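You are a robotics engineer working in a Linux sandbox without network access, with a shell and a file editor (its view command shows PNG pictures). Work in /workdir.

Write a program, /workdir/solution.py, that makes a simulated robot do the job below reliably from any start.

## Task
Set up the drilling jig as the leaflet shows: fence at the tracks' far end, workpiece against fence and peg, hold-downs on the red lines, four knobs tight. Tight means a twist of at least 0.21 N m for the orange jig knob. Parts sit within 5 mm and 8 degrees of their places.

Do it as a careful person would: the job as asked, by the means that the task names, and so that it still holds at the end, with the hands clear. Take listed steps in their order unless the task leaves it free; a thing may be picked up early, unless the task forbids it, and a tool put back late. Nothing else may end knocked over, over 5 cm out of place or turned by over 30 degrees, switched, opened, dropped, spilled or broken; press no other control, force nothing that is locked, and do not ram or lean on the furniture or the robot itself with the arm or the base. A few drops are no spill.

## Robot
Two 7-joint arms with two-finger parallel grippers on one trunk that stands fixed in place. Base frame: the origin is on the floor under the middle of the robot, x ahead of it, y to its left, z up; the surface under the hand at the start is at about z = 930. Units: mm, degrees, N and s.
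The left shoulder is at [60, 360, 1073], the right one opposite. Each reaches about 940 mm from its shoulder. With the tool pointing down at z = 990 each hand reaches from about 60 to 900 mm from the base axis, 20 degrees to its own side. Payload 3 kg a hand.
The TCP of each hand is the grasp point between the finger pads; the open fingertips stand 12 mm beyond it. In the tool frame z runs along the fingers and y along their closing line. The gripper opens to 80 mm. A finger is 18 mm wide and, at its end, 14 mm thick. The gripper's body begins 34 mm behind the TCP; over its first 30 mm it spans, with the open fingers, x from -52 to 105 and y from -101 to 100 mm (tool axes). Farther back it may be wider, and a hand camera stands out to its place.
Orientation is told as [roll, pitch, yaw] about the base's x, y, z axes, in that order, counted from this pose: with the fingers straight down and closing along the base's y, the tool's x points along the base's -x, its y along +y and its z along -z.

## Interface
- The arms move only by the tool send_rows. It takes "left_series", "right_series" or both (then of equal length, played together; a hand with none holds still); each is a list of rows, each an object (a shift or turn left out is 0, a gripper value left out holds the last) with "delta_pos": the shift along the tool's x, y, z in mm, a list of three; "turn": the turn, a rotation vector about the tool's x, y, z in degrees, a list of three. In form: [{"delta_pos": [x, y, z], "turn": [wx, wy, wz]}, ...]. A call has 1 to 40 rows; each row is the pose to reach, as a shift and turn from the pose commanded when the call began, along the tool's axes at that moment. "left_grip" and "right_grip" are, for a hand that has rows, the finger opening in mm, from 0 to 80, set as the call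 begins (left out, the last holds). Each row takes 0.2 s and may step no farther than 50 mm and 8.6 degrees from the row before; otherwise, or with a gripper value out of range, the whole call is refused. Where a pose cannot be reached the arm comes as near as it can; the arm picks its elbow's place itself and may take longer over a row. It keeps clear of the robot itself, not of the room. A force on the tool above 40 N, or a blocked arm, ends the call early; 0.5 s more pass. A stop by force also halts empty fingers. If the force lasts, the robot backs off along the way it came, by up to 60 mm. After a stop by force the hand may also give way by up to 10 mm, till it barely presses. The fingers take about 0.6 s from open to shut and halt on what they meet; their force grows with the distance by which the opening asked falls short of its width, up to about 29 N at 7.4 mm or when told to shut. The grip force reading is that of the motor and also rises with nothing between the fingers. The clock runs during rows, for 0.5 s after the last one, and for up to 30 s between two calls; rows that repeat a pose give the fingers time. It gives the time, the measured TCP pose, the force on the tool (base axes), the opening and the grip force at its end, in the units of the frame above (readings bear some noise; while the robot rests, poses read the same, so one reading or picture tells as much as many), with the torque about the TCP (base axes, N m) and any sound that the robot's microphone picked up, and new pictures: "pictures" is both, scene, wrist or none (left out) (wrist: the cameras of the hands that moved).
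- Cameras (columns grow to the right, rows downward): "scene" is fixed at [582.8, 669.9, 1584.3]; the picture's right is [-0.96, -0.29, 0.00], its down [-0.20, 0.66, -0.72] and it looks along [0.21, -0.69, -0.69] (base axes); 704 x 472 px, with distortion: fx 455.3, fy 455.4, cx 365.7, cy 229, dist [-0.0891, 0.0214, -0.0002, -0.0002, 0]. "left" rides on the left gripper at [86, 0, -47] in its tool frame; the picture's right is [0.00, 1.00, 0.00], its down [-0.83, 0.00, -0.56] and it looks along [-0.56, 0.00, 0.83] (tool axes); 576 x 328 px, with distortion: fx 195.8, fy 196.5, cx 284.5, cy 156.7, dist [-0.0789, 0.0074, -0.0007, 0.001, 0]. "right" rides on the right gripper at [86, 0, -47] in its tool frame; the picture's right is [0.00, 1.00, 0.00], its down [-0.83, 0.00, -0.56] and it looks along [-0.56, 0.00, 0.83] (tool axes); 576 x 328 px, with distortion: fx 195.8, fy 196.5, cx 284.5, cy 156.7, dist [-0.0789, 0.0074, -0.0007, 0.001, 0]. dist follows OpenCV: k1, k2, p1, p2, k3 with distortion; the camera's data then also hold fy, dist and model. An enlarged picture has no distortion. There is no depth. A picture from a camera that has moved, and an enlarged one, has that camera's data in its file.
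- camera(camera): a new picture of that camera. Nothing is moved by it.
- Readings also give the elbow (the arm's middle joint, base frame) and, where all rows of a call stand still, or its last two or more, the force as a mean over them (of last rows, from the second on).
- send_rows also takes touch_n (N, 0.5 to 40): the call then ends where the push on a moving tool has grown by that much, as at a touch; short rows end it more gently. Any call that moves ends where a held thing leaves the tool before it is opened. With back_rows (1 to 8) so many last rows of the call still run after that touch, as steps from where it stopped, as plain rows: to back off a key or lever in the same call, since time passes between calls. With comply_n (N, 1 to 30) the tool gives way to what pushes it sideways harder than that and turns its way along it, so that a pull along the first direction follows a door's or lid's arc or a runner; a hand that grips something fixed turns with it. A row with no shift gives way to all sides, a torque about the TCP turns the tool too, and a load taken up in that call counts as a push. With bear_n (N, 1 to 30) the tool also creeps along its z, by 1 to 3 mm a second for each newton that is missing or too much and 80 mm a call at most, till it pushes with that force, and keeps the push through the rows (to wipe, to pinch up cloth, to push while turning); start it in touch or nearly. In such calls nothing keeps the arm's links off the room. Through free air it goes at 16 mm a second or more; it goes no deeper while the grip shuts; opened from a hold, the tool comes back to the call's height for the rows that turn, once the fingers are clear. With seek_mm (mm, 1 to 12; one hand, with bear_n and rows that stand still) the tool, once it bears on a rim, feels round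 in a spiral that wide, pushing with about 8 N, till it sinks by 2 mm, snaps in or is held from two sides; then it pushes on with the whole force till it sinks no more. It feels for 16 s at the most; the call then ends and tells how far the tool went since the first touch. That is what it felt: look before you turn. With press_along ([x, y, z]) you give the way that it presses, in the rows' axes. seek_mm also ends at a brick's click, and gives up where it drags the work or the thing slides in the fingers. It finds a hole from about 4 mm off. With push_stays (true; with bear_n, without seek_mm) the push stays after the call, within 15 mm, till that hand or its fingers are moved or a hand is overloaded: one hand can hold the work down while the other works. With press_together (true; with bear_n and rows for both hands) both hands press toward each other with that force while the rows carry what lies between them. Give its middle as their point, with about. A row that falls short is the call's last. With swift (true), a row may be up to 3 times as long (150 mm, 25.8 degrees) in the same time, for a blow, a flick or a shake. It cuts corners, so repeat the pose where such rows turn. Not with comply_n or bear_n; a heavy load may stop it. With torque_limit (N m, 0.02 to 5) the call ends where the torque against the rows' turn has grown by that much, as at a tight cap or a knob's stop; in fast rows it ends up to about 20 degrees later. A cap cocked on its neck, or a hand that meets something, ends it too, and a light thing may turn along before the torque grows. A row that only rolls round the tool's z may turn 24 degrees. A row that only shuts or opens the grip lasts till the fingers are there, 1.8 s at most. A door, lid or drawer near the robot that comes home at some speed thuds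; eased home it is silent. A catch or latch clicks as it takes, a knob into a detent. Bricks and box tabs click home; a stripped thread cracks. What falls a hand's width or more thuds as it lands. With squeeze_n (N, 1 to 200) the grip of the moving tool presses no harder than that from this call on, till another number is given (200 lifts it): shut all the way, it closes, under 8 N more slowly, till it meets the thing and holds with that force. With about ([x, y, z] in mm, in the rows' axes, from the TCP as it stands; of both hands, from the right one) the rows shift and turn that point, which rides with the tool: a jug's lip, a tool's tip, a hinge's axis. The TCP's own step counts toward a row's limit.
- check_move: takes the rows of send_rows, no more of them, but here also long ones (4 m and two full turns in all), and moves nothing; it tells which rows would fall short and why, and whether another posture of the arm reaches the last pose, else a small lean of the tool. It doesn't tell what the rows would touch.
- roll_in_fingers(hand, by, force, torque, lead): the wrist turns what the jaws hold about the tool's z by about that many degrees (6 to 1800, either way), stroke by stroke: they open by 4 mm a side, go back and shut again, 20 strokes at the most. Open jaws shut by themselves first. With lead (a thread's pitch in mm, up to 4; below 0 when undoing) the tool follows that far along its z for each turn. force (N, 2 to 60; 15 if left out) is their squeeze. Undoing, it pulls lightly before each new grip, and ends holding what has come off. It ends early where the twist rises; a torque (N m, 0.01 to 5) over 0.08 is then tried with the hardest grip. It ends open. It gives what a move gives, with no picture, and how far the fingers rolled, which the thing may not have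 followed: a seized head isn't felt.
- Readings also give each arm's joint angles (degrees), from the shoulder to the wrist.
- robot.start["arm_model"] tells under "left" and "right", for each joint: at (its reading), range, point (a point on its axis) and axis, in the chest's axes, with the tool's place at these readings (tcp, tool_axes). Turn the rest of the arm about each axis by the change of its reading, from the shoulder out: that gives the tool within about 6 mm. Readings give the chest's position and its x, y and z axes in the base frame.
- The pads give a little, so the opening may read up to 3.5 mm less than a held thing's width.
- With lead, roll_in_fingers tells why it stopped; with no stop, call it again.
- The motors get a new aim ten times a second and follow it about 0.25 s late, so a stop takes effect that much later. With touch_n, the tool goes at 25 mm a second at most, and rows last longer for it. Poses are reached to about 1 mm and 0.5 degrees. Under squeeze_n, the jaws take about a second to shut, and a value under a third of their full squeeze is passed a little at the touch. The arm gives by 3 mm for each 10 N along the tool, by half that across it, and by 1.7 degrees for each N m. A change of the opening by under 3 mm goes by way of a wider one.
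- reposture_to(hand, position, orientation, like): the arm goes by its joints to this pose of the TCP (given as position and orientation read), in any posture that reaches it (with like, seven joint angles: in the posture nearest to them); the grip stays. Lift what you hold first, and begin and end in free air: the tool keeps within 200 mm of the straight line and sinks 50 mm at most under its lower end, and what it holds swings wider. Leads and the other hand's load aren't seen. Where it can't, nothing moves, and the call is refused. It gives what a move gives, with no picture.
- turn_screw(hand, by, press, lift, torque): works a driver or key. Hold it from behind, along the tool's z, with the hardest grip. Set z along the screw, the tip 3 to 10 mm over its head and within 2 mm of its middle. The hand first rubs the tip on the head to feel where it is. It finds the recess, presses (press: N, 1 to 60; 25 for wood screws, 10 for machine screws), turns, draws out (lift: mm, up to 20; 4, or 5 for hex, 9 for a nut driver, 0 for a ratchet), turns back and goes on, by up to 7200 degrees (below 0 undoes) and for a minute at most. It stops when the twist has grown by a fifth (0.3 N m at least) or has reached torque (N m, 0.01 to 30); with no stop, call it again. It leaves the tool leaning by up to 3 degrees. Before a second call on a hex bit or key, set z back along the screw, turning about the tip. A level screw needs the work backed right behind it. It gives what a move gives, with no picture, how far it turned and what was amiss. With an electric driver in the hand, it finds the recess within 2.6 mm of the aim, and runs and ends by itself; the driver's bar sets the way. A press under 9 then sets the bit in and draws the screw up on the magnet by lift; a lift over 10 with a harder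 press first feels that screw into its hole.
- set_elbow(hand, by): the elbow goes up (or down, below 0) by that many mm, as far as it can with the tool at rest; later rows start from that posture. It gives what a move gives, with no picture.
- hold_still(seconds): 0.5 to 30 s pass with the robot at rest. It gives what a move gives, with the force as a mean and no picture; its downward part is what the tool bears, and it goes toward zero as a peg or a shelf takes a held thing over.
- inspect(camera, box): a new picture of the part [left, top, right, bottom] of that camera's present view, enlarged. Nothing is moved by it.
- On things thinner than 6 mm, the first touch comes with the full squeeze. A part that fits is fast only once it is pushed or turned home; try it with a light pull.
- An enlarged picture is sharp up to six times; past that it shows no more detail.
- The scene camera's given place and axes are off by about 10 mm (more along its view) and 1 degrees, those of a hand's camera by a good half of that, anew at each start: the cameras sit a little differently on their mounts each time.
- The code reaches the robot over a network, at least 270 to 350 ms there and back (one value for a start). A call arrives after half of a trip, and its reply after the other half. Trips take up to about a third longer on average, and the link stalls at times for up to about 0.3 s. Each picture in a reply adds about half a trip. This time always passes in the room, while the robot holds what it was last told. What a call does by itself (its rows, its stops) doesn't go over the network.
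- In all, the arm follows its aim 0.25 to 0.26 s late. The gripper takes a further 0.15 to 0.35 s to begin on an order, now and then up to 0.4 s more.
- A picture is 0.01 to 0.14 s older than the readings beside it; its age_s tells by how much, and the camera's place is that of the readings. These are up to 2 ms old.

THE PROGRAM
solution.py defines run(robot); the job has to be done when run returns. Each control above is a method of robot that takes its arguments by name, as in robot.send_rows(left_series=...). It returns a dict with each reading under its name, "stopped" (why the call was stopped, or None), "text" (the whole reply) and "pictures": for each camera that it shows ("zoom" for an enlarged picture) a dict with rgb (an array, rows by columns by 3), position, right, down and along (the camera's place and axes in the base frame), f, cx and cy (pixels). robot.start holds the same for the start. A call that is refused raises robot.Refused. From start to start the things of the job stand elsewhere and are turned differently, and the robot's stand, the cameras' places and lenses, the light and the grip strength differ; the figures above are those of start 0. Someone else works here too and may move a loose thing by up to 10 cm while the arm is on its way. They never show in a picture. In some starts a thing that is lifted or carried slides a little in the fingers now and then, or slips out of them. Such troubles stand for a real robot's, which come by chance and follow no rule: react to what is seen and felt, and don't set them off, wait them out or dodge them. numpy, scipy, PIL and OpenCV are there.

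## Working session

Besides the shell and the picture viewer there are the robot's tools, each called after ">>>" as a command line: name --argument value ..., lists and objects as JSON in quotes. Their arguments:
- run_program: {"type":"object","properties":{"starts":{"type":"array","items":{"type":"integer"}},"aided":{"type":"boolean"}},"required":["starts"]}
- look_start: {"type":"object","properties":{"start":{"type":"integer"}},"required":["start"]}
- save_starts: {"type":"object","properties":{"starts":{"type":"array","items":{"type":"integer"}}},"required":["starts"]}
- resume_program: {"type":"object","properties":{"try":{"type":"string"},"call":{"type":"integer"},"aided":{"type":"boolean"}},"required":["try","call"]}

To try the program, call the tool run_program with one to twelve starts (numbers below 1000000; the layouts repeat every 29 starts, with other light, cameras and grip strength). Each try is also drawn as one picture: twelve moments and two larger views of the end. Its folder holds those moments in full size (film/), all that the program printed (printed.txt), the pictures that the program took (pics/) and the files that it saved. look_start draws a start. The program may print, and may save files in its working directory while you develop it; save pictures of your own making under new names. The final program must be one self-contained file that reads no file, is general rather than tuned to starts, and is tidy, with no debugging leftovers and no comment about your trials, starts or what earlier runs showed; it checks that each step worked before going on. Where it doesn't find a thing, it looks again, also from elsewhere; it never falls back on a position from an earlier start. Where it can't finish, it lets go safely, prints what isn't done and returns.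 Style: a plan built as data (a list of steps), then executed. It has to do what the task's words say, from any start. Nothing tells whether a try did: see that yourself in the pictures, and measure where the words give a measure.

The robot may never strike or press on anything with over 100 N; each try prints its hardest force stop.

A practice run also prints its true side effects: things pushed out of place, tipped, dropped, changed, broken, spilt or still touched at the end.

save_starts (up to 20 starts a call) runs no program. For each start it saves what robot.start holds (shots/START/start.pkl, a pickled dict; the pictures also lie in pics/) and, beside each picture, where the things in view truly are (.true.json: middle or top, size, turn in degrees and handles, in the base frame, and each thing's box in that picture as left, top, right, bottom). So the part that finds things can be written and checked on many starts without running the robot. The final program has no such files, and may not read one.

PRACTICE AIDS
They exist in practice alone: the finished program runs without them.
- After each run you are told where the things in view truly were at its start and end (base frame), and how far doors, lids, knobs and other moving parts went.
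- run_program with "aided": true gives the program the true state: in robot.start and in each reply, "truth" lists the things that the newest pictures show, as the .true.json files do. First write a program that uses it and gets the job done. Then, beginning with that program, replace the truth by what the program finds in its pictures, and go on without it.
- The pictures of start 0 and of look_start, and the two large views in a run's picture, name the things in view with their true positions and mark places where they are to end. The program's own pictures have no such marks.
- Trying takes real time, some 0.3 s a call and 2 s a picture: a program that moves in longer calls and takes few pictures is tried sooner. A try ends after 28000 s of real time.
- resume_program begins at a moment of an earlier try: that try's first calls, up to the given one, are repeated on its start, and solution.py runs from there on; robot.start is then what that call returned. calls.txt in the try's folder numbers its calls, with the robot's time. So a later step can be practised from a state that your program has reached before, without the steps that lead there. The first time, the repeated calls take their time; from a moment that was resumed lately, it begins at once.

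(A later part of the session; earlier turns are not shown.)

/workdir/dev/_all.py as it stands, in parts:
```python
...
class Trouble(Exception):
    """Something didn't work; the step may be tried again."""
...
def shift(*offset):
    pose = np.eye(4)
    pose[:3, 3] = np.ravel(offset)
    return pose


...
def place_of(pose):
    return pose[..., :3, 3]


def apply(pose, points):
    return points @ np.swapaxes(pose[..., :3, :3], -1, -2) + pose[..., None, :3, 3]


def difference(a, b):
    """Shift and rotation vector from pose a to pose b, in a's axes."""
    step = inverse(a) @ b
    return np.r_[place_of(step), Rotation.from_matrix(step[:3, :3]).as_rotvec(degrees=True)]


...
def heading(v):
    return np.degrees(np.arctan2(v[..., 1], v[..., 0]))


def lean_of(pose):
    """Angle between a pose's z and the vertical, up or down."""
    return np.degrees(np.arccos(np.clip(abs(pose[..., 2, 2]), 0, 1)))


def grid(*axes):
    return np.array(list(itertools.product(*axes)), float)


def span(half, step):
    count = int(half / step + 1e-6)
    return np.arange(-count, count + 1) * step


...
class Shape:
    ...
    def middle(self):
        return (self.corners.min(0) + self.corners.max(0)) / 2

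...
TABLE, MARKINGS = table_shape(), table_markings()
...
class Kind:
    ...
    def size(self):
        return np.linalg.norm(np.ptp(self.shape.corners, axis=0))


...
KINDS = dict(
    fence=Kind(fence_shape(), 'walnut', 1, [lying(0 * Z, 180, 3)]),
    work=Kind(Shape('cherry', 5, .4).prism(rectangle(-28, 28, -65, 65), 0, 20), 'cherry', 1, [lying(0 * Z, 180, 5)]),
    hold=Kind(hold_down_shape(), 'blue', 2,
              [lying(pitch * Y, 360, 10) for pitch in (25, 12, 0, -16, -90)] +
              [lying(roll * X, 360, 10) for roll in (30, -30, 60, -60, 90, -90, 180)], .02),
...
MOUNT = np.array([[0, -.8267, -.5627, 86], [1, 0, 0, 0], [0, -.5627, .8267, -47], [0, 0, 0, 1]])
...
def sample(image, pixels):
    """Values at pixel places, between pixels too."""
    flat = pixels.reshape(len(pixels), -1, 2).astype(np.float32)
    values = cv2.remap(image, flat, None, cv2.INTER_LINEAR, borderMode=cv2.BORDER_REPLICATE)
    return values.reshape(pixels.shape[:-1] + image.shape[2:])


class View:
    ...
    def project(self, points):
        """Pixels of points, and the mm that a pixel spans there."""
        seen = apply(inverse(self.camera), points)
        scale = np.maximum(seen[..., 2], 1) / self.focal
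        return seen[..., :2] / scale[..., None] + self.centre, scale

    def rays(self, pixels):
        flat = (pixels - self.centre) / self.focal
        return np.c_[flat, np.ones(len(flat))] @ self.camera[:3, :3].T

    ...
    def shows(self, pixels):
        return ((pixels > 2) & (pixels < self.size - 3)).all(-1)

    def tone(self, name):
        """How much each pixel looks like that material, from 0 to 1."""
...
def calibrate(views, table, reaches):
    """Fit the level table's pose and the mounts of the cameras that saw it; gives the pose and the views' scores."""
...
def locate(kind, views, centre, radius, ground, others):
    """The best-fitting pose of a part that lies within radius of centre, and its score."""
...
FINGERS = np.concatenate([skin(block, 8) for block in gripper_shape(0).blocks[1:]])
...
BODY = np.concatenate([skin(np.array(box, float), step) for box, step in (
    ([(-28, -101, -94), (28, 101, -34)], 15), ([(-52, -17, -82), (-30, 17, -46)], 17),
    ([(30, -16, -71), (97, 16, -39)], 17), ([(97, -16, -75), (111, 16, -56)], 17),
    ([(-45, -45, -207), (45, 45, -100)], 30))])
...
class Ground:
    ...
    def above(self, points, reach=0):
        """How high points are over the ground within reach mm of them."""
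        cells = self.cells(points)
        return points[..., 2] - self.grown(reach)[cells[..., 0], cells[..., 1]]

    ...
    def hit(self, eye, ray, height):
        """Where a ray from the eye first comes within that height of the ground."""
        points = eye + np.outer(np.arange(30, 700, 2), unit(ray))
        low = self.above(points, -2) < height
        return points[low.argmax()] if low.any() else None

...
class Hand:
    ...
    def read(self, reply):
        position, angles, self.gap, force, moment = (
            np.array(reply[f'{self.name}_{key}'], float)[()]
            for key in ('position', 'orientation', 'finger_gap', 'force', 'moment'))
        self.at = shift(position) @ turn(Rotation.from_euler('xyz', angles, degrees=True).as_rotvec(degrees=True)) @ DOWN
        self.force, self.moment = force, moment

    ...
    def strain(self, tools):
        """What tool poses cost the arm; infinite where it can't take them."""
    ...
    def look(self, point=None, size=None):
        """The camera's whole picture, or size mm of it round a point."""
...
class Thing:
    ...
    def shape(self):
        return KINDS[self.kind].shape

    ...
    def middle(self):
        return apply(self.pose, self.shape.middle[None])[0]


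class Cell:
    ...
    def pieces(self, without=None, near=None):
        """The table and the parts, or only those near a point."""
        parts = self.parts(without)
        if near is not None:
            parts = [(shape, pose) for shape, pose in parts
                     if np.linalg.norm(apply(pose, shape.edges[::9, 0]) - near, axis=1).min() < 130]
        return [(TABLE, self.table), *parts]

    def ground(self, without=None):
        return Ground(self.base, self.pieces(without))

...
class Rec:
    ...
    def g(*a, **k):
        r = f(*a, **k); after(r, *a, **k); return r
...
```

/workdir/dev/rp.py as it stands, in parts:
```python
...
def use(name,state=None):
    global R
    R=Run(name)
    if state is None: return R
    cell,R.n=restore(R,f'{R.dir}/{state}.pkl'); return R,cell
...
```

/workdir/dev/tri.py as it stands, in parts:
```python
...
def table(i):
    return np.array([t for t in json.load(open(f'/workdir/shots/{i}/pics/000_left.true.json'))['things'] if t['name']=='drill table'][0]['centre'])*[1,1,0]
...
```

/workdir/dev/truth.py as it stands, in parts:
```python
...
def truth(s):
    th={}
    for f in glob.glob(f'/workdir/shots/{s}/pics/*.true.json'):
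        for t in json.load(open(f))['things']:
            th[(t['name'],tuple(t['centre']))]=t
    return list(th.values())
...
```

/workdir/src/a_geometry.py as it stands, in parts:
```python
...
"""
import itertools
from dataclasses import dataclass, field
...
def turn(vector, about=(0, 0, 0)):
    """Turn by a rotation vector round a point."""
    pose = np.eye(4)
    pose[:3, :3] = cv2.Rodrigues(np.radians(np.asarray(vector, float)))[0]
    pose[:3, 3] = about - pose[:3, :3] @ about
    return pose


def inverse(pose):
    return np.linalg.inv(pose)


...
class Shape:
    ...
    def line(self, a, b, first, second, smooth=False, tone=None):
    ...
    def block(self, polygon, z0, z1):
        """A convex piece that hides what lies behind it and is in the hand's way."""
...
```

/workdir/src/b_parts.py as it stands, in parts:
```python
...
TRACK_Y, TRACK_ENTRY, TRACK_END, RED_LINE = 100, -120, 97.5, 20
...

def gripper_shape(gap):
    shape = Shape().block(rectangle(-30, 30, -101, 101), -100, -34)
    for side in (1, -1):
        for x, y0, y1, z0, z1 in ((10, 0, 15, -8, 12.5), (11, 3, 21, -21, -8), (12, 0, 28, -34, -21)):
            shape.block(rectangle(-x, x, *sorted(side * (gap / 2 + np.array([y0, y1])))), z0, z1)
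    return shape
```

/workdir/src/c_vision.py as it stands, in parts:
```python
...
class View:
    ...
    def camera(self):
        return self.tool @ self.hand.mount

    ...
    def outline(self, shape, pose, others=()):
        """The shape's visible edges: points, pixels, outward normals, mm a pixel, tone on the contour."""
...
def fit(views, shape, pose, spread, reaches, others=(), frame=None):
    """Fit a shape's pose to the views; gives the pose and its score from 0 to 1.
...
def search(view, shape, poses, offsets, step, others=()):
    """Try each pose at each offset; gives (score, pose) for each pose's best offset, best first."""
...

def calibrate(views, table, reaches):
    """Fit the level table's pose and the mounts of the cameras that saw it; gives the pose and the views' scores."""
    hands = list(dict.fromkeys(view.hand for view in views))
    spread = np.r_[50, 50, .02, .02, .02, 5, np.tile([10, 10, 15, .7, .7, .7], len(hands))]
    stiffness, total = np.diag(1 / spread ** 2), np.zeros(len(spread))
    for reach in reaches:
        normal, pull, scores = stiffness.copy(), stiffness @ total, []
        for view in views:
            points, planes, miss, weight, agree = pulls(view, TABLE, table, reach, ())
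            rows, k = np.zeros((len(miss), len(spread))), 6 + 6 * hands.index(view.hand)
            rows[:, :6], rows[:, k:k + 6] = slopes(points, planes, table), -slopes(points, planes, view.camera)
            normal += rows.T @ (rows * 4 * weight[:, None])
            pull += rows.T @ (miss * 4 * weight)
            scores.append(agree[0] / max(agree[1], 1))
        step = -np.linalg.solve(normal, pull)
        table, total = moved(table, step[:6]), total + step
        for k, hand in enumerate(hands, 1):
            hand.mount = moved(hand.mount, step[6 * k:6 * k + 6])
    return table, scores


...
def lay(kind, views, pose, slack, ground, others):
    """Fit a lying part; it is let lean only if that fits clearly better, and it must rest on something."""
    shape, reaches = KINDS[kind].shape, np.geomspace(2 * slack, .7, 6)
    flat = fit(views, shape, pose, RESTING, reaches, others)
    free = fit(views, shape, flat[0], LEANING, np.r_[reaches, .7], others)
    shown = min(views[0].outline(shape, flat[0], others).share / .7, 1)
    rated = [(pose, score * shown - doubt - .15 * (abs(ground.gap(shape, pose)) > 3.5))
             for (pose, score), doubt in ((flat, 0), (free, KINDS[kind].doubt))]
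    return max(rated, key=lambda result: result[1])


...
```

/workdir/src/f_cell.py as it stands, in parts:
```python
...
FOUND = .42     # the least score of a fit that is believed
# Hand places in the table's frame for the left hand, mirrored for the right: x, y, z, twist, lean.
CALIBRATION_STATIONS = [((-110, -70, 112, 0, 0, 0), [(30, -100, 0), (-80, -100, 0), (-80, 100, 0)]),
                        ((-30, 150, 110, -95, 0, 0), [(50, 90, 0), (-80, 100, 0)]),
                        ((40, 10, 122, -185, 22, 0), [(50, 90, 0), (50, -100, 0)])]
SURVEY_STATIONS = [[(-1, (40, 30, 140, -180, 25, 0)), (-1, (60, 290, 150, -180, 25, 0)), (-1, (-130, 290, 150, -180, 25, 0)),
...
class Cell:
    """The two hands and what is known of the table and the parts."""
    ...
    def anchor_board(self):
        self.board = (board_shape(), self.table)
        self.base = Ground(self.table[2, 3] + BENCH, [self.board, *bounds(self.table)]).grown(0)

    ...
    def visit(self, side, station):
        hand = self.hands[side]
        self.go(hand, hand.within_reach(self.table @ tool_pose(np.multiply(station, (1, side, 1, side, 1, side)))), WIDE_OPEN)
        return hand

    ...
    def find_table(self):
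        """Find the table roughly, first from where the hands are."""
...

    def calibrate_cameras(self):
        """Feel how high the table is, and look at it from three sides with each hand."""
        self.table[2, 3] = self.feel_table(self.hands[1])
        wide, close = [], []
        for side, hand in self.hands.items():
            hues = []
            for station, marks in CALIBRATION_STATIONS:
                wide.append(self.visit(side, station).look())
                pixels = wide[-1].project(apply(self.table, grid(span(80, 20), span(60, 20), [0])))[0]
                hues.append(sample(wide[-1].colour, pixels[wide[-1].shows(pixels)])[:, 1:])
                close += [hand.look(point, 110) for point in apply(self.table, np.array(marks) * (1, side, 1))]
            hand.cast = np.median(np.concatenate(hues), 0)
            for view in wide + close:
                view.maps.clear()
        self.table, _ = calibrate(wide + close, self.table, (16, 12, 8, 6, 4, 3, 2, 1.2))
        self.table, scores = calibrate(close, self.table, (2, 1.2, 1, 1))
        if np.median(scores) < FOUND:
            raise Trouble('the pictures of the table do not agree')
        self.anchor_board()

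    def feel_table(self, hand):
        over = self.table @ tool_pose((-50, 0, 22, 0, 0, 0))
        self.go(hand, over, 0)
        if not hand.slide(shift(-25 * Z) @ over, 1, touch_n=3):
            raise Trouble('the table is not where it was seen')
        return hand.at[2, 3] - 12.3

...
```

```bash
cd /workdir && grep -n "calibrate\|felt\|table" runs/014_start0/log.txt runs/014_start9/log.txt runs/014_start3/log.txt | cut -c1-330; head -20 runs/014_start0/log.txt | cut -c1-200
```

```text
runs/014_start0/log.txt:1:[1 0s] table [702.8  -0.6 960. ] yaw -0.4 tilt 0.0 ERR [-7.2  9.4  0. ] true yaw -90.0 tilt 0
runs/014_start0/log.txt:5:[4 11s] felt 977.8000000000001
runs/014_start0/log.txt:13:[31 48s] calibrate [709.1  -9.9 959.8] yaw 0.3 tilt 0.0 ERR [-0.9  0.1 -0.2] true yaw -90.0 tilt 0 [0.4  0.39 0.33 0.62 0.77 0.71 0.12 0.54 0.31 0.2  0.32 0.63 0.08 0.73 0.52 0.49 0.73 0.66 0.71 0.65]
runs/014_start0/log.txt:14:[31 48s] calibrate [709.9 -10.  959.8] yaw -0.2 tilt 0.0 ERR [-0.1 -0.  -0.2] true yaw -90.0 tilt 0 [0.15 0.56 0.39 0.22 0.42 0.7  0.09 0.88 0.63 0.71 0.86 0.86 0.86 0.88]
runs/014_start9/log.txt:1:[1 0s] table [707.4 -13.6 960. ] yaw -0.2 tilt 0.0 ERR [-2.6 -3.6  0. ] true yaw -90.0 tilt 0
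runs/014_start9/log.txt:5:[4 11s] felt 978.0
runs/014_start9/log.txt:13:[31 48s] calibrate [709.9  -9.9 960. ] yaw -0.0 tilt 0.0 ERR [-0.1  0.1 -0. ] true yaw -90.0 tilt 0 [0.77 0.83 0.82 0.39 0.39 0.36 0.85 0.65 0.75 0.81 0.82 0.83 0.81 0.09 0.51 0.27 0.16 0.38 0.5  0.09]
runs/014_start9/log.txt:14:[31 48s] calibrate [709.9  -9.9 960. ] yaw -0.1 tilt 0.1 ERR [-0.1  0.1 -0. ] true yaw -90.0 tilt 0 [0.86 0.67 0.76 0.84 0.84 0.83 0.81 0.1  0.54 0.36 0.19 0.46 0.59 0.06]
runs/014_start3/log.txt:1:[1 0s] table [709.   91.4 960. ] yaw -0.2 tilt 0.0 ERR [-1.   1.4  0. ] true yaw -90.0 tilt 0
runs/014_start3/log.txt:5:[4 11s] felt 977.9000000000001
runs/014_start3/log.txt:13:[31 48s] calibrate [709.9  90.1 959.9] yaw 0.1 tilt 0.0 ERR [-0.1  0.1 -0.1] true yaw -90.0 tilt 0 [0.71 0.79 0.77 0.74 0.83 0.81 0.87 0.6  0.67 0.82 0.77 0.8  0.85 0.88 0.6  0.67 0.87 0.81 0.83 0.82]
runs/014_start3/log.txt:14:[31 48s] calibrate [709.9  90.1 959.9] yaw 0.2 tilt 0.0 ERR [-0.1  0.1 -0.1] true yaw -90.0 tilt 0 [0.87 0.62 0.67 0.83 0.8  0.8  0.85 0.89 0.62 0.69 0.87 0.82 0.84 0.83]
[1 0s] table [702.8  -0.6 960. ] yaw -0.4 tilt 0.0 ERR [-7.2  9.4  0. ] true yaw -90.0 tilt 0
[2 4s]   r 10  [399.9, -420.7, 1120.7] [0.0, 0.0, 0.0] F [-0.2, 0.5, -0.1] M [0.01, -0.01, 0.02] g 79.9 q [-2, -39, -7, 147, -5, 72, -6]  
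[3 8s]   l 13 {'left_grip': 0.0} [652.9, -0.4, 999.3] [0.1, 0.1, -0.5] F [0.2, 0.3, 0.1] M [0.01, 0.03, 0.01] g 0.0 q [19, 30, 15, 88, -8, 63, 36]  
[4 11s]   l 26 {'touch_n': 3} [652.9, -0.4, 990.1] [0.0, 0.1, -0.4] F [-0.2, 0.6, 0.7] M [0.01, 0.01, -0.02] g 0.0 q [19, 31, 15, 88, -8, 62, 36] stopped in row 13 (left hand): the force on the tool c
[4 11s] felt 977.8000000000001
[5 13s]   l 6 {'left_grip': 80.0} [591.1, -70.6, 1089.2] [-0.1, -0.1, -0.3] F [1.0, 0.4, -0.1] M [-0.02, 0.02, 0.01] g 80.0 q [25, 25, 17, 83, -8, 73, 43]  
[10 19s]   l 15 {'left_grip': 80.0} [672.7, 149.2, 1089.0] [0.2, -0.1, -95.4] F [0.9, 0.5, 0.1] M [0.0, -0.02, -0.01] g 80.0 q [-1, 18, 23, 93, -7, 70, -72]  
[14 24s]   l 15 {'left_grip': 80.0} [742.0, 9.0, 1100.6] [-2.1, 22.0, 174.2] F [-0.1, 0.9, 0.1] M [0.01, 0.01, 0.01] g 80.0 q [6, 32, 31, 78, -32, 57, -141]  
[18 32s]   l 27  [400.3, 420.2, 1121.2] [-0.2, -0.1, 0.0] F [-0.2, 0.0, -0.5] M [0.01, 0.0, 0.03] g 80.0 q [-30, -40, 17, 147, 11, 73, -21]  
[19 36s]   r 18 {'right_grip': 80.0} [591.5, 69.1, 1088.3] [-0.2, 0.2, -0.6] F [-0.4, -0.5, 0.3] M [0.0, 0.01, -0.02] g 79.9 q [22, 26, 21, 82, -9, 74, 45]  
[24 42s]   r 15 {'right_grip': 80.0} [673.6, -151.3, 1087.0] [0.2, -0.2, 94.5] F [0.2, 0.1, -0.2] M [0.0, 0.01, 0.01] g 79.9 q [-4, 19, 27, 93, -9, 70, -70]  
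[28 48s]   r 15 {'right_grip': 80.0} [743.8, -11.4, 1102.1] [2.0, 21.7, -174.9] F [-0.3, 0.3, 0.4] M [-0.01, 0.03, 0.02] g 79.9 q [4, 34, 34, 78, -35, 58, -139]  
[31 48s] calibrate [709.1  -9.9 959.8] yaw 0.3 tilt 0.0 ERR [-0.9  0.1 -0.2] true yaw -90.0 tilt 0 [0.4  0.39 0.33 0.62 0.77 0.71 0.12 0.54 0.31 0.2  0.32 0.63 0.08 0.73 0.52 0.49 0.73 0.66 0.71 0.65]
[31 48s] calibrate [709.9 -10.  959.8] yaw -0.2 tilt 0.0 ERR [-0.1 -0.  -0.2] true yaw -90.0 tilt 0 [0.15 0.56 0.39 0.22 0.42 0.7  0.09 0.88 0.63 0.71 0.86 0.86 0.86 0.88]
[32 52s]   r 4 {'right_grip': 80.0} [750.0, -42.7, 1118.8] [0.0, 25.1, -179.9] F [-0.1, 0.0, -0.2] M [-0.03, 0.01, 0.0] g 79.9 q [0, 29, 34, 83, -34, 54, -136]  
[34 52s] locate fence [34] 0.62 [716.1 196.8 958. ] yaw 89.7 tilt 0.0 ERR [ 1.1 -0.2  0. ] true yaw 0.0 tilt 0
[35 52s] locate work [35] 0.74 [ 669.1 -234.1  951.7] yaw 65.3 tilt 0.0 ERR [-0.9 -0.1 -0.3] true yaw -24.0 tilt 0
[36 52s] locate hold [36] 0.63 [ 825.6 -276.2  950. ] yaw 13.2 tilt 16.4 ERR [-1.4 -0.2  1. ] true yaw -166.0 tilt 16
[37 52s] locate bolt [37] 0.72 [855.4  34.3 965.9] yaw 0.3 tilt 0.0 ERR [ 0.4 -0.7 -1.1] true yaw -89.0 tilt 0
[38 60s]   r 10 {'right_grip': 80.0} [769.6, -300.6, 1128.8] [-0.1, 25.0, 179.8] F [-0.6, 0.6, -0.6] M [-0.01, -0.01, -0.02] g 79.9 q [-28, 18, 37, 98, -19, 43, -163]  
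```

```bash
cd /workdir && python3 - <<'E'
import re
p='src/f_cell.py'; s=open(p).read()
old=s[s.index("    def calibrate_cameras(self):"):s.index("    def feel_table")]
new='''    def calibrate_cameras(self):
        """Feel how high the table is, and look at it from three sides with each hand."""
        self.table[2, 3] = self.feel_table(self.hands[1])
        close = []
        for side, hand in self.hands.items():
            views, hues = [], []
            for station, marks in CALIBRATION_STATIONS:
                wide = self.visit(side, station).look()
                pixels = wide.project(apply(self.table, grid(span(80, 20), span(60, 20), [0])))[0]
                hues.append(sample(wide.colour, pixels[wide.shows(pixels)])[:, 1:])
                close += [hand.look(point, 110) for point in apply(self.table, np.array(marks) * (1, side, 1))]
                views += [wide, *close[-len(marks):]]
            hand.cast, tries = np.median(np.concatenate(hues), 0), []
            for depth in span(18, 9):
                hand.mount = MOUNT @ shift(depth * Z)
                tries.append((*calibrate(views, self.table, (12, 8, 6, 4, 3, 2, 1.2)), hand.mount))
            self.table, scores, hand.mount = max(tries, key=lambda result: np.mean(result[1]))
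            if np.median(scores) < FOUND:
                raise Trouble(f"the {hand.name} camera's pictures of the table do not agree")
        self.table, _ = calibrate(close, self.table, (2, 1.2, 1, 1))
        self.anchor_board()

'''
open(p,'w').write(s.replace(old,new))
E
cat > dev/t11.py <<'E'
import rp,sys,glob,time,truth as TR
from rp import *
for n in sys.argv[1:]:
    r=use(n); r.quiet=True; t=time.time()
    log=[]
    _c=rp.calibrate
    def cal(v,*a):
        x=_c(v,*a); log.append(round(float(np.mean(x[1])),2)); return x
    rp.calibrate=cal
    c=Cell(r); c.find_table(); c.calibrate_cameras(); rp.calibrate=_c
    k=int(n.split('start')[1])%29; tb=[t for t in TR.truth(k) if t['name']=='drill table'][0]['centre']
    print(k,(place_of(c.table)-tb-18*Z).round(2),heading(c.table[:,0]).round(2),log,[difference(MOUNT,h.mount).round(1) for h in c.hands.values()],round(time.time()-t,1))
E
cd dev; python3 t11.py 014_start{0,2,3,5,6,7,9,11,12,14} 013_start{4,13}
```

```text
Traceback (most recent call last):
  File "/workdir/dev/t11.py", line 10, in <module>
    c=Cell(r); c.find_table(); c.calibrate_cameras(); rp.calibrate=_c
                               ~~~~~~~~~~~~~~~~~~~^^
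  File "/workdir/dev/_all.py", line 960, in calibrate_cameras
    raise Trouble(f"the {hand.name} camera's pictures of the table do not agree")
rp.Trouble: the left camera's pictures of the table do not agree
```

```bash
cd /workdir/dev && sed -i 's/    c=Cell(r); c.find_table(); c.calibrate_cameras(); rp.calibrate=_c/    c=Cell(r); c.find_table()\n    try: c.calibrate_cameras()\n    except Trouble as e: print(e)\n    rp.calibrate=_c/' t11.py && python3 t11.py 014_start{0,2,3,9}
```

```text
the left camera's pictures of the table do not agree
0 [-6.96  8.42 -0.2 ] -1.15 [0.3, 0.27, 0.25, 0.35, 0.36] [array([ 3.7, -0.6, 12.5,  0.7, -0.8,  0.6]), array([ 0.,  0., -0., -0.,  0.,  0.])] 2.0
2 [-0.12  0.02  0.09] 0.06 [0.78, 0.81, 0.81, 0.81, 0.38, 0.37, 0.79, 0.79, 0.79, 0.75, 0.78] [array([ 1. ,  2.1,  1.4,  0.5,  0.3, -0.2]), array([ 0.2, -0.6,  5.9, -0.1, -0.3, -0.4])] 3.7
3 [-0.14  0.07 -0.13] 0.17 [0.77, 0.77, 0.77, 0.36, 0.3, 0.79, 0.79, 0.79, 0.79, 0.31, 0.78] [array([-2.7,  1.2, -9.4, -0.2,  0.3, -0.5]), array([-0.6, -3.4, -0. , -0. , -0.8, -1.1])] 3.7
9 [-0.   -0.04 -0.03] -0.06 [0.8, 0.8, 0.8, 0.51, 0.33, 0.28, 0.31, 0.32, 0.79, 0.79, 0.77] [array([ 2.2,  1.6, -2.5,  0.2,  0.3, -0.2]), array([ 9.1, -0.2, 13.1,  0.5,  0. ,  0.3])] 3.7
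```

```bash
cd /workdir && python3 - <<'E'
p='src/f_cell.py'; s=open(p).read()
old=s[s.index("    def calibrate_cameras(self):"):s.index("    def feel_table")]
new='''    def calibrate_cameras(self):
        """Feel how high the table is, and look at it from three sides with each hand."""
        self.table[2, 3] = self.feel_table(self.hands[1])
        views = []
        for side, hand in self.hands.items():
            wide, close, hues = [], [], []
            for station, marks in CALIBRATION_STATIONS:
                wide.append(self.visit(side, station).look())
                pixels = wide[-1].project(apply(self.table, grid(span(80, 20), span(60, 20), [0])))[0]
                hues.append(sample(wide[-1].colour, pixels[wide[-1].shows(pixels)])[:, 1:])
                close += [hand.look(point, 110) for point in apply(self.table, np.array(marks) * (1, side, 1))]
            hand.cast = np.median(np.concatenate(hues), 0)
            self.table, scores = calibrate(wide + close, calibrate_roughly(wide, self.table), (5, 4, 3, 2, 1.2))
            if np.median(scores) < FOUND:
                raise Trouble(f"the {hand.name} camera's pictures of the table do not agree")
            views += close
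        self.table, _ = calibrate(views, self.table, (2, 1.2, 1, 1))
        self.anchor_board()

'''
open(p,'w').write(s.replace(old,new))
p='src/c_vision.py'; s=open(p).read()
new='''def calibrate_roughly(views, table):
    """Shift the table and one camera's mount so that the places where its views show the table agree."""
    rows, misses = [], []
    for view in views:
        _, pose = search(view, TABLE, [table], grid(span(27, 3), span(27, 3), span(18, 6)), 3)[0]
        pose, _ = fit([view], TABLE, pose, (10, 10, 10, 1, 1, 2), (6, 4, 3, 2, 1.2))
        rows.append(np.c_[X, Y, -view.camera[:3, :3]])
        misses.append(place_of(pose) - place_of(table))
    step = np.linalg.lstsq(np.concatenate(rows), np.concatenate(misses), rcond=None)[0]
    views[0].hand.mount = views[0].hand.mount @ shift(step[2:])
    return shift(*step[:2], 0) @ table


def calibrate(views'''
open(p,'w').write(s.replace("def calibrate(views",new))
E
cd dev; python3 t11.py 014_start{0,2,3,5,6,7,9,11,12,14} 013_start{4,13}
```

```text
0 [ 0.02 -0.01 -0.23] -0.03 [0.77, 0.8, 0.79] [array([-8.1,  1.9, 14.3,  0.3, -0.2, -0.5]), array([ 3.7,  4.9, -6.5,  0.2,  0.1,  0.4])] 2.0
2 [-0.11  0.02  0.09] 0.05 [0.81, 0.79, 0.78] [array([ 1.1,  2.1,  1.4,  0.5,  0.3, -0.2]), array([ 0.3, -0.6,  5.9, -0.1, -0.3, -0.4])] 1.9
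3 [-0.13  0.07 -0.13] 0.17 [0.77, 0.79, 0.78] [array([-2.7,  1.2, -9.4, -0.2,  0.3, -0.5]), array([-0.5, -3.4, -0. , -0. , -0.8, -1.1])] 1.9
5 [-0.08 -0.09  0.11] 0.13 [0.79, 0.82, 0.81] [array([-0.4, -4.1, -3.2, -0.2, -0.3, -0.2]), array([-2.3,  1.7,  4.3, -0.6, -0. , -0.4])] 2.0
6 [ 0.08 -0.32 -0.03] 0.04 [0.77, 0.81, 0.8] [array([-0.3,  4.5, -8.1,  0.8, -0.4, -0.2]), array([ 2.7,  6.3, -1.4,  0.6,  0.1,  0.5])] 2.0
7 [ 0.02 -0.28 -0.12] 0.34 [0.77, 0.8, 0.79] [array([-3.3,  0.2, -3.4,  0.5,  0.2, -0.2]), array([-0.2, -2.5,  7.4, -0.3,  0.6, -0.6])] 2.0
9 [-0.   -0.04 -0.03] -0.07 [0.8, 0.78, 0.77] [array([ 2.2,  1.6, -2.5,  0.2,  0.3, -0.2]), array([ 9.1, -0.2, 13.1,  0.5,  0. ,  0.3])] 1.9
11 [-0.05 -0.33 -0.02] -0.03 [0.81, 0.79, 0.8] [array([-3.2,  1.6,  5.9,  0.1,  0.2,  0.3]), array([ 4.5,  1.8,  7.7, -0.2,  0.1,  0.4])] 1.9
12 [-0.08 -0.01 -0.01] 0.05 [0.8, 0.81, 0.78] [array([ 5.8,  0.5, -6.4,  0.2,  0.1, -0.9]), array([-3.4,  3.8, -9. , -0.2,  0.1,  0.1])] 2.0
14 [-0.01 -0.06 -0.03] 0.03 [0.78, 0.77, 0.75] [array([ 2. , -0.3,  4.4,  0.2,  1. ,  0.2]), array([ 3.1, -1.7, -2.6, -0.3,  0.7,  0. ])] 1.9
the left hand did not get there: None
4 [0.87 0.78 0.  ] 0.1 [] [array([ 0.,  0., -0., -0.,  0.,  0.]), array([ 0.,  0., -0., -0.,  0.,  0.])] 0.4
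the left hand did not get there: None
13 [6.67 3.09 0.  ] 0.26 [] [array([ 0.,  0., -0., -0.,  0.,  0.]), array([ 0.,  0., -0., -0.,  0.,  0.])] 0.4
```

```bash
cd /workdir && cat > dev/t12.py <<'E'
import rp,sys,glob,time,truth as TR
from rp import *
for n in sys.argv[1:]:
    r=use(n); r.quiet=True
    c=Cell(r); c.find_table(); c.calibrate_cameras()
    k=int(n.split('start')[1])%29; tr=TR.truth(k)
    # bolt looks of the recorded survey
    out=[]
    _,c0=use(n,'state0'); rp.R=r
    c.things=[t for t in c0.things if t.kind!='bolt']
    for l in open(r.dir+'/log.txt'):
        if ' locate bolt' in l:
            m=int(l.split('locate bolt [')[1].split(']')[0]); v=r.view(m,c); g=c.ground()
            eye=place_of(v.camera); place=g.hit(eye,v.rays(v.size[None]/2)[0],10)
            if 'ERR' in l: place=np.array(l.split('] ')[2].split('[')[1].split(),float) if 0 else place
            pose,s=locate('bolt',[v],place,10+KINDS['bolt'].size/5,g,c.pieces(near=place))
            if pose is None or s<.33: continue
            mid=apply(pose,KINDS['bolt'].shape.middle[None])[0]
            e=min(np.linalg.norm(mid-t['centre']) for t in tr if t['name']=='track bolt')
            px=v.project(apply(pose,grid([0],[0],np.arange(10,46,2))))[0]
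            out.append(f"#{m} s{s:.2f} e{e:.0f} T{lean_of(pose):.0f} st{sample(v.tone('steel'),px).mean():.2f} ch{sample(v.tone('cherry'),px).mean():.2f} wa{sample(v.tone('walnut'),px).mean():.2f}")
    print(k,' | '.join(out))
E
cd dev; python3 t12.py 014_start{0,2,3,5,6,7,9,11,12,14}
```

```text
0 #37 s0.70 e1 T0 st0.56 ch0.00 wa0.00 | #53 s0.71 e2 T0 st0.97 ch0.00 wa0.00 | #60 s0.71 e1 T0 st0.75 ch0.00 wa0.00 | #67 s0.74 e1 T0 st0.89 ch0.00 wa0.00
2 #51 s0.76 e1 T0 st0.42 ch0.00 wa0.00 | #55 s0.71 e1 T0 st0.71 ch0.00 wa0.00 | #60 s0.91 e1 T0 st0.67 ch0.00 wa0.00
3 #44 s0.51 e485 T79 st0.00 ch0.93 wa0.03 | #54 s0.68 e2 T0 st0.99 ch0.00 wa0.00 | #55 s0.75 e2 T0 st0.99 ch0.00 wa0.00 | #56 s0.68 e2 T0 st0.99 ch0.00 wa0.00 | #61 s0.70 e2 T0 st0.98 ch0.00 wa0.00 | #62 s0.71 e2 T0 st0.98 ch0.00 wa0.00
5 #54 s0.79 e1 T0 st0.29 ch0.00 wa0.00 | #55 s0.78 e2 T0 st1.00 ch0.00 wa0.00 | #56 s0.77 e1 T0 st0.89 ch0.00 wa0.00 | #60 s0.74 e1 T0 st0.92 ch0.00 wa0.00
6 #39 s0.66 e2 T0 st0.93 ch0.00 wa0.00 | #40 s0.67 e2 T0 st0.93 ch0.00 wa0.00 | #58 s0.68 e1 T0 st0.74 ch0.00 wa0.00 | #59 s0.58 e1 T79 st0.72 ch0.00 wa0.00
7 #45 s0.52 e344 T82 st0.00 ch0.97 wa0.05 | #52 s0.65 e2 T0 st0.99 ch0.00 wa0.00 | #53 s0.66 e2 T0 st0.98 ch0.00 wa0.00 | #54 s0.70 e1 T0 st0.54 ch0.00 wa0.00 | #60 s0.80 e2 T0 st0.55 ch0.00 wa0.00
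9 #44 s0.42 e537 T82 st0.01 ch0.00 wa0.00 | #60 s0.75 e2 T0 st0.96 ch0.00 wa0.00 | #64 s0.38 e18 T0 st0.98 ch0.00 wa0.00 | #68 s0.72 e1 T0 st0.64 ch0.00 wa0.00 | #69 s0.79 e1 T0 st0.77 ch0.00 wa0.00
11 #47 s0.52 e338 T82 st0.00 ch0.99 wa0.10 | #54 s0.79 e1 T0 st0.27 ch0.00 wa0.00 | #58 s0.75 e1 T0 st0.70 ch0.00 wa0.00 | #62 s0.74 e1 T0 st0.24 ch0.00 wa0.00 | #63 s0.76 e1 T0 st0.71 ch0.00 wa0.00
12 #50 s0.74 e1 T0 st0.84 ch0.00 wa0.00 | #54 s0.78 e1 T0 st0.78 ch0.00 wa0.00 | #55 s0.79 e1 T0 st0.84 ch0.00 wa0.00 | #59 s0.79 e1 T0 st0.58 ch0.00 wa0.00
14 #52 s0.76 e1 T0 st0.33 ch0.00 wa0.00 | #55 s0.68 e1 T0 st0.78 ch0.00 wa0.00 | #56 s0.77 e1 T0 st0.35 ch0.00 wa0.00 | #57 s0.87 e1 T82 st0.92 ch0.00 wa0.00
```

```bash
cd /workdir && python3 - <<'E'
p='src/c_vision.py'; s=open(p).read()
s=s.replace('''    shown = min(views[0].outline(shape, flat[0], others).share / .7, 1)
''','''    inside = np.concatenate([.6 * block + .4 * block.mean(0) for block in shape.blocks])
    tone = sample(views[0].tone(KINDS[kind].tone), views[0].project(apply(flat[0], inside))[0]).mean()
    shown = min(views[0].outline(shape, flat[0], others).share / .7, 1) * min(tone / .1, 1)
''')
open(p,'w').write(s)
p='src/f_cell.py'; s=open(p).read()
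s=s.replace('''[(30, -100, 0), (-80, -100, 0), (-80, 100, 0)]),
''','''[(30, -100, 0), (-80, -100, 0), (-80, 100, 0)]),
                        ((-90, 130, 112, 0, 0, 0), [(30, 100, 0), (-80, 100, 0)]),
''')
s=s.replace("look at it from three sides with each hand","look at it from several sides with each hand")
open(p,'w').write(s)
E
cat > src/g_plan.py <<'E'


# ---------------------------------------------------------------- choosing grips

PLAY = 12       # how much wider than a part the fingers open
HOVER = 30      # how high over a grip the hand waits
REGRIP = 12     # what it costs to set a part down for a new grip
# Where on the pad a part is pinched (tool x, z), and what that costs.
MIDDLE, END, CORNERS = [(0, 3, 0)], [(0, 7, 1.5)], [(5, 8.5, 4), (-5, 8.5, 4)]


def pinches(points, closings, width, spots, cost=0., final=True):
    """Rows of tool pose, width, cost and fitness for the jig, for every pitch about each closing line."""
    rows = []
    for point, closing in itertools.product(points, closings):
        across = X if closing[2] else np.cross(closing, Z)
        frame = shift(point)
        frame[:3, :3] = np.c_[across, closing, np.cross(across, closing)]
        rows += [(frame @ turn(pitch * Y) @ shift(-x, 0, -z), width, cost + extra, final)
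                 for pitch in range(0, 360, 10) for x, z, extra in spots]
    return rows


def spokes(step, first=0):
    return [turn(angle * Z)[:3, 0] for angle in range(first, 360, step)]


class Handling:
    """How a kind of part can be held, and how it can rest between two grips."""

    def __init__(self, kind, rests, rows, steepest=1):
        self.shape, self.rests = KINDS[kind].shape, [turn(np.array(rest, float)) for rest in rests]
        rows = [row for row in rows if row[0][2, 2] <= steepest and self.clears(*row[:2])]
        self.tools, self.widths, self.costs, self.final = map(np.array, zip(*rows))

    def clears(self, tool, width):
        """Whether nothing but the pads would touch the part."""
        return (gripper_shape(width + 2).depth(apply(inverse(tool), self.shape.edges[:, 0])).max() < -.7
                and self.shape.depth(apply(tool, BODY)).max() < -4)

    def efforts(self, hands, ground, poses, rise):
        """The cost of each grip with each hand, for the part at each pose and rise mm over it."""
        tools = np.array(poses)[:, None] @ self.tools
        return np.stack([np.maximum(hand.costs(ground, tools, self.widths + PLAY), hand.strain(shift(rise * Z) @ tools))
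                         for hand in hands], 1)

    def stages(self, table, ground):
        """Free places to rest a part on: the table's front, and its very edge, where the hand can lean farther."""
        poses, costs = [], []
        for rest, yaw, (inset, y, cost) in itertools.product(self.rests, range(0, 360, 30), ((35, 0, 0), (4, 40, 3), (4, -40, 3))):
            pose = turn(yaw * Z) @ rest
            low, high = (bound(apply(pose, self.shape.corners), 0) for bound in (np.min, np.max))
            pose = table @ shift(TRACK_ENTRY + inset - low[0], y - (low[1] + high[1]) / 2, -low[2]) @ pose
            if ground.above(apply(pose, self.shape.edges[:, 0]), 6).min() > -1:
                poses.append(pose)
                costs.append(cost)
        return poses, np.array(costs)


@functools.cache
def handling(kind):
    if kind == 'peg':
        return Handling(kind, [0 * Z, 90 * Y], pinches([9 * Z, 36 * Z], spokes(30), 16, MIDDLE + END + CORNERS))
    if kind == 'bolt':
        return Handling(kind, [0 * Z, 98 * X, 101 * Y],
                        pinches([36 * Z], spokes(30), 7.8, MIDDLE) + pinches([29 * Z], spokes(30), 7.8, MIDDLE + END, .5)
                        + pinches([23 * Z], spokes(30), 7.8, END + CORNERS, 1), steepest=.2)
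    if kind == 'knob':
        return Handling(kind, [0 * Z, 180 * X, 90 * Y],
                        pinches([15.5 * Z], spokes(60), 30.8, MIDDLE + END)
                        + pinches([12.5 * Z], spokes(60), 30.8, END + CORNERS, 1, False)
                        + pinches([12.5 * Z], spokes(60, 30), 34.7, MIDDLE + END + CORNERS, 2, False))
    if kind == 'hold':
        return Handling(kind, [16 * Y, -90 * Y, 90 * X, -90 * X],
                        [row for x in (-24, -10, 4, 18, 32) for row in pinches([(x, 0, 25.8)], (Y, -Y), 24, MIDDLE + END, abs(x) / 20)]
                        + pinches(grid((0, 14, 28), [0], [25.8]), (Z, -Z), 11.9, MIDDLE + END + CORNERS, 1, False))
    width, height, reach = dict(fence=(50, 22, 60), work=(56, 13, 40))[kind]
    return Handling(kind, [0 * Z], [row for y in span(reach, 10) for row in
                                    pinches([(0, y, height)], (X, -X), width, MIDDLE + END, (y / 25) ** 2)], steepest=-.7)


@dataclass
class Move:
    """One hand takes a thing with one grip and brings it to a goal, in the jig or on the way there."""
    cost: float
    hand: Hand
    grip: np.ndarray
    width: float
    start: np.ndarray
    goal: np.ndarray
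    final: bool


def squared_up(thing):
    """The pose that a thing takes as the fingers close: a hold-down that leans sideways rights itself."""
    roll = (np.degrees(np.arctan2(*thing.pose[2, 1:3])) + 45) % 90 - 45
    if thing.kind != 'hold' or abs(roll) < 8 or abs(thing.pose[2, 0]) > .7:
        return thing.pose
    return thing.pose @ turn(-roll * X, about=(0, 0, 25.8))


def moves(cell, thing, seats, regrips):
    """First moves toward one of the seats, the cheapest whole way first.

    seats gives, for the ground, the poses that would do in the jig and their efforts.
    """
    grips, hands, ground = handling(thing.kind), list(cell.hands.values()), cell.ground(thing)
    start = squared_up(thing)
    taking = grips.efforts(hands, ground, [start], HOVER)[0] + grips.costs
    goals, ahead = seats(ground)
    ahead, count = np.where(grips.final, ahead, np.inf), len(goals)
    stages, extra = grips.stages(cell.table, ground) if regrips and (taking + ahead).min() > REGRIP + 2 else ([], [])
    if stages:
        resting = grips.efforts(hands, ground, stages, HOVER)
        for _ in range(regrips):
            onward = (resting + grips.costs + ahead.min(0)).min((1, 2)) + REGRIP + extra
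            ahead = np.r_[ahead[:count], resting + onward[:, None, None]]
    totals, options = taking + ahead.min(0), []
    for hand, grip in zip(*np.unravel_index(np.argsort(totals, axis=None)[:30], totals.shape)):
        goal = ahead[:, hand, grip].argmin()
        options.append(Move(totals[hand, grip], hands[hand], grips.tools[grip], grips.widths[grip], start,
                            [*goals, *stages][goal], goal < count))
    return [move for move in options if np.isfinite(move.cost)]
E
sed -i 's/^import itertools$/import functools\nimport itertools/' src/a_geometry.py
python3 - <<'E'
p='/workdir/src/b_parts.py'; s=open(p).read()
s=s.replace("def gripper_shape(gap):","@functools.lru_cache(32)\ndef gripper_shape(gap):")
open(p,'w').write(s)
E
cd dev && cat > t13.py <<'E'
import rp,time
from rp import *
for k in KINDS:
    t=time.time(); h=handling(k); print(k,len(h.tools),h.final.sum(),round(time.time()-t,1))
print(len(FINGERS),len(BODY))
E
python3 t13.py; python3 t12.py 014_start{3,7} 2>&1 | tail -3
```

```text
fence 268 268 0.2
work 258 258 0.1
hold 965 467 0.6
knob 1944 432 1.5
peg 3288 3288 2.3
bolt 1488 1488 0.8
284 420
  File "/workdir/dev/_all.py", line 807, in follow
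    raise Trouble(f'the {self.name} hand did not get there: {reply["stopped"]}')
rp.Trouble: the left hand did not get there: None
```

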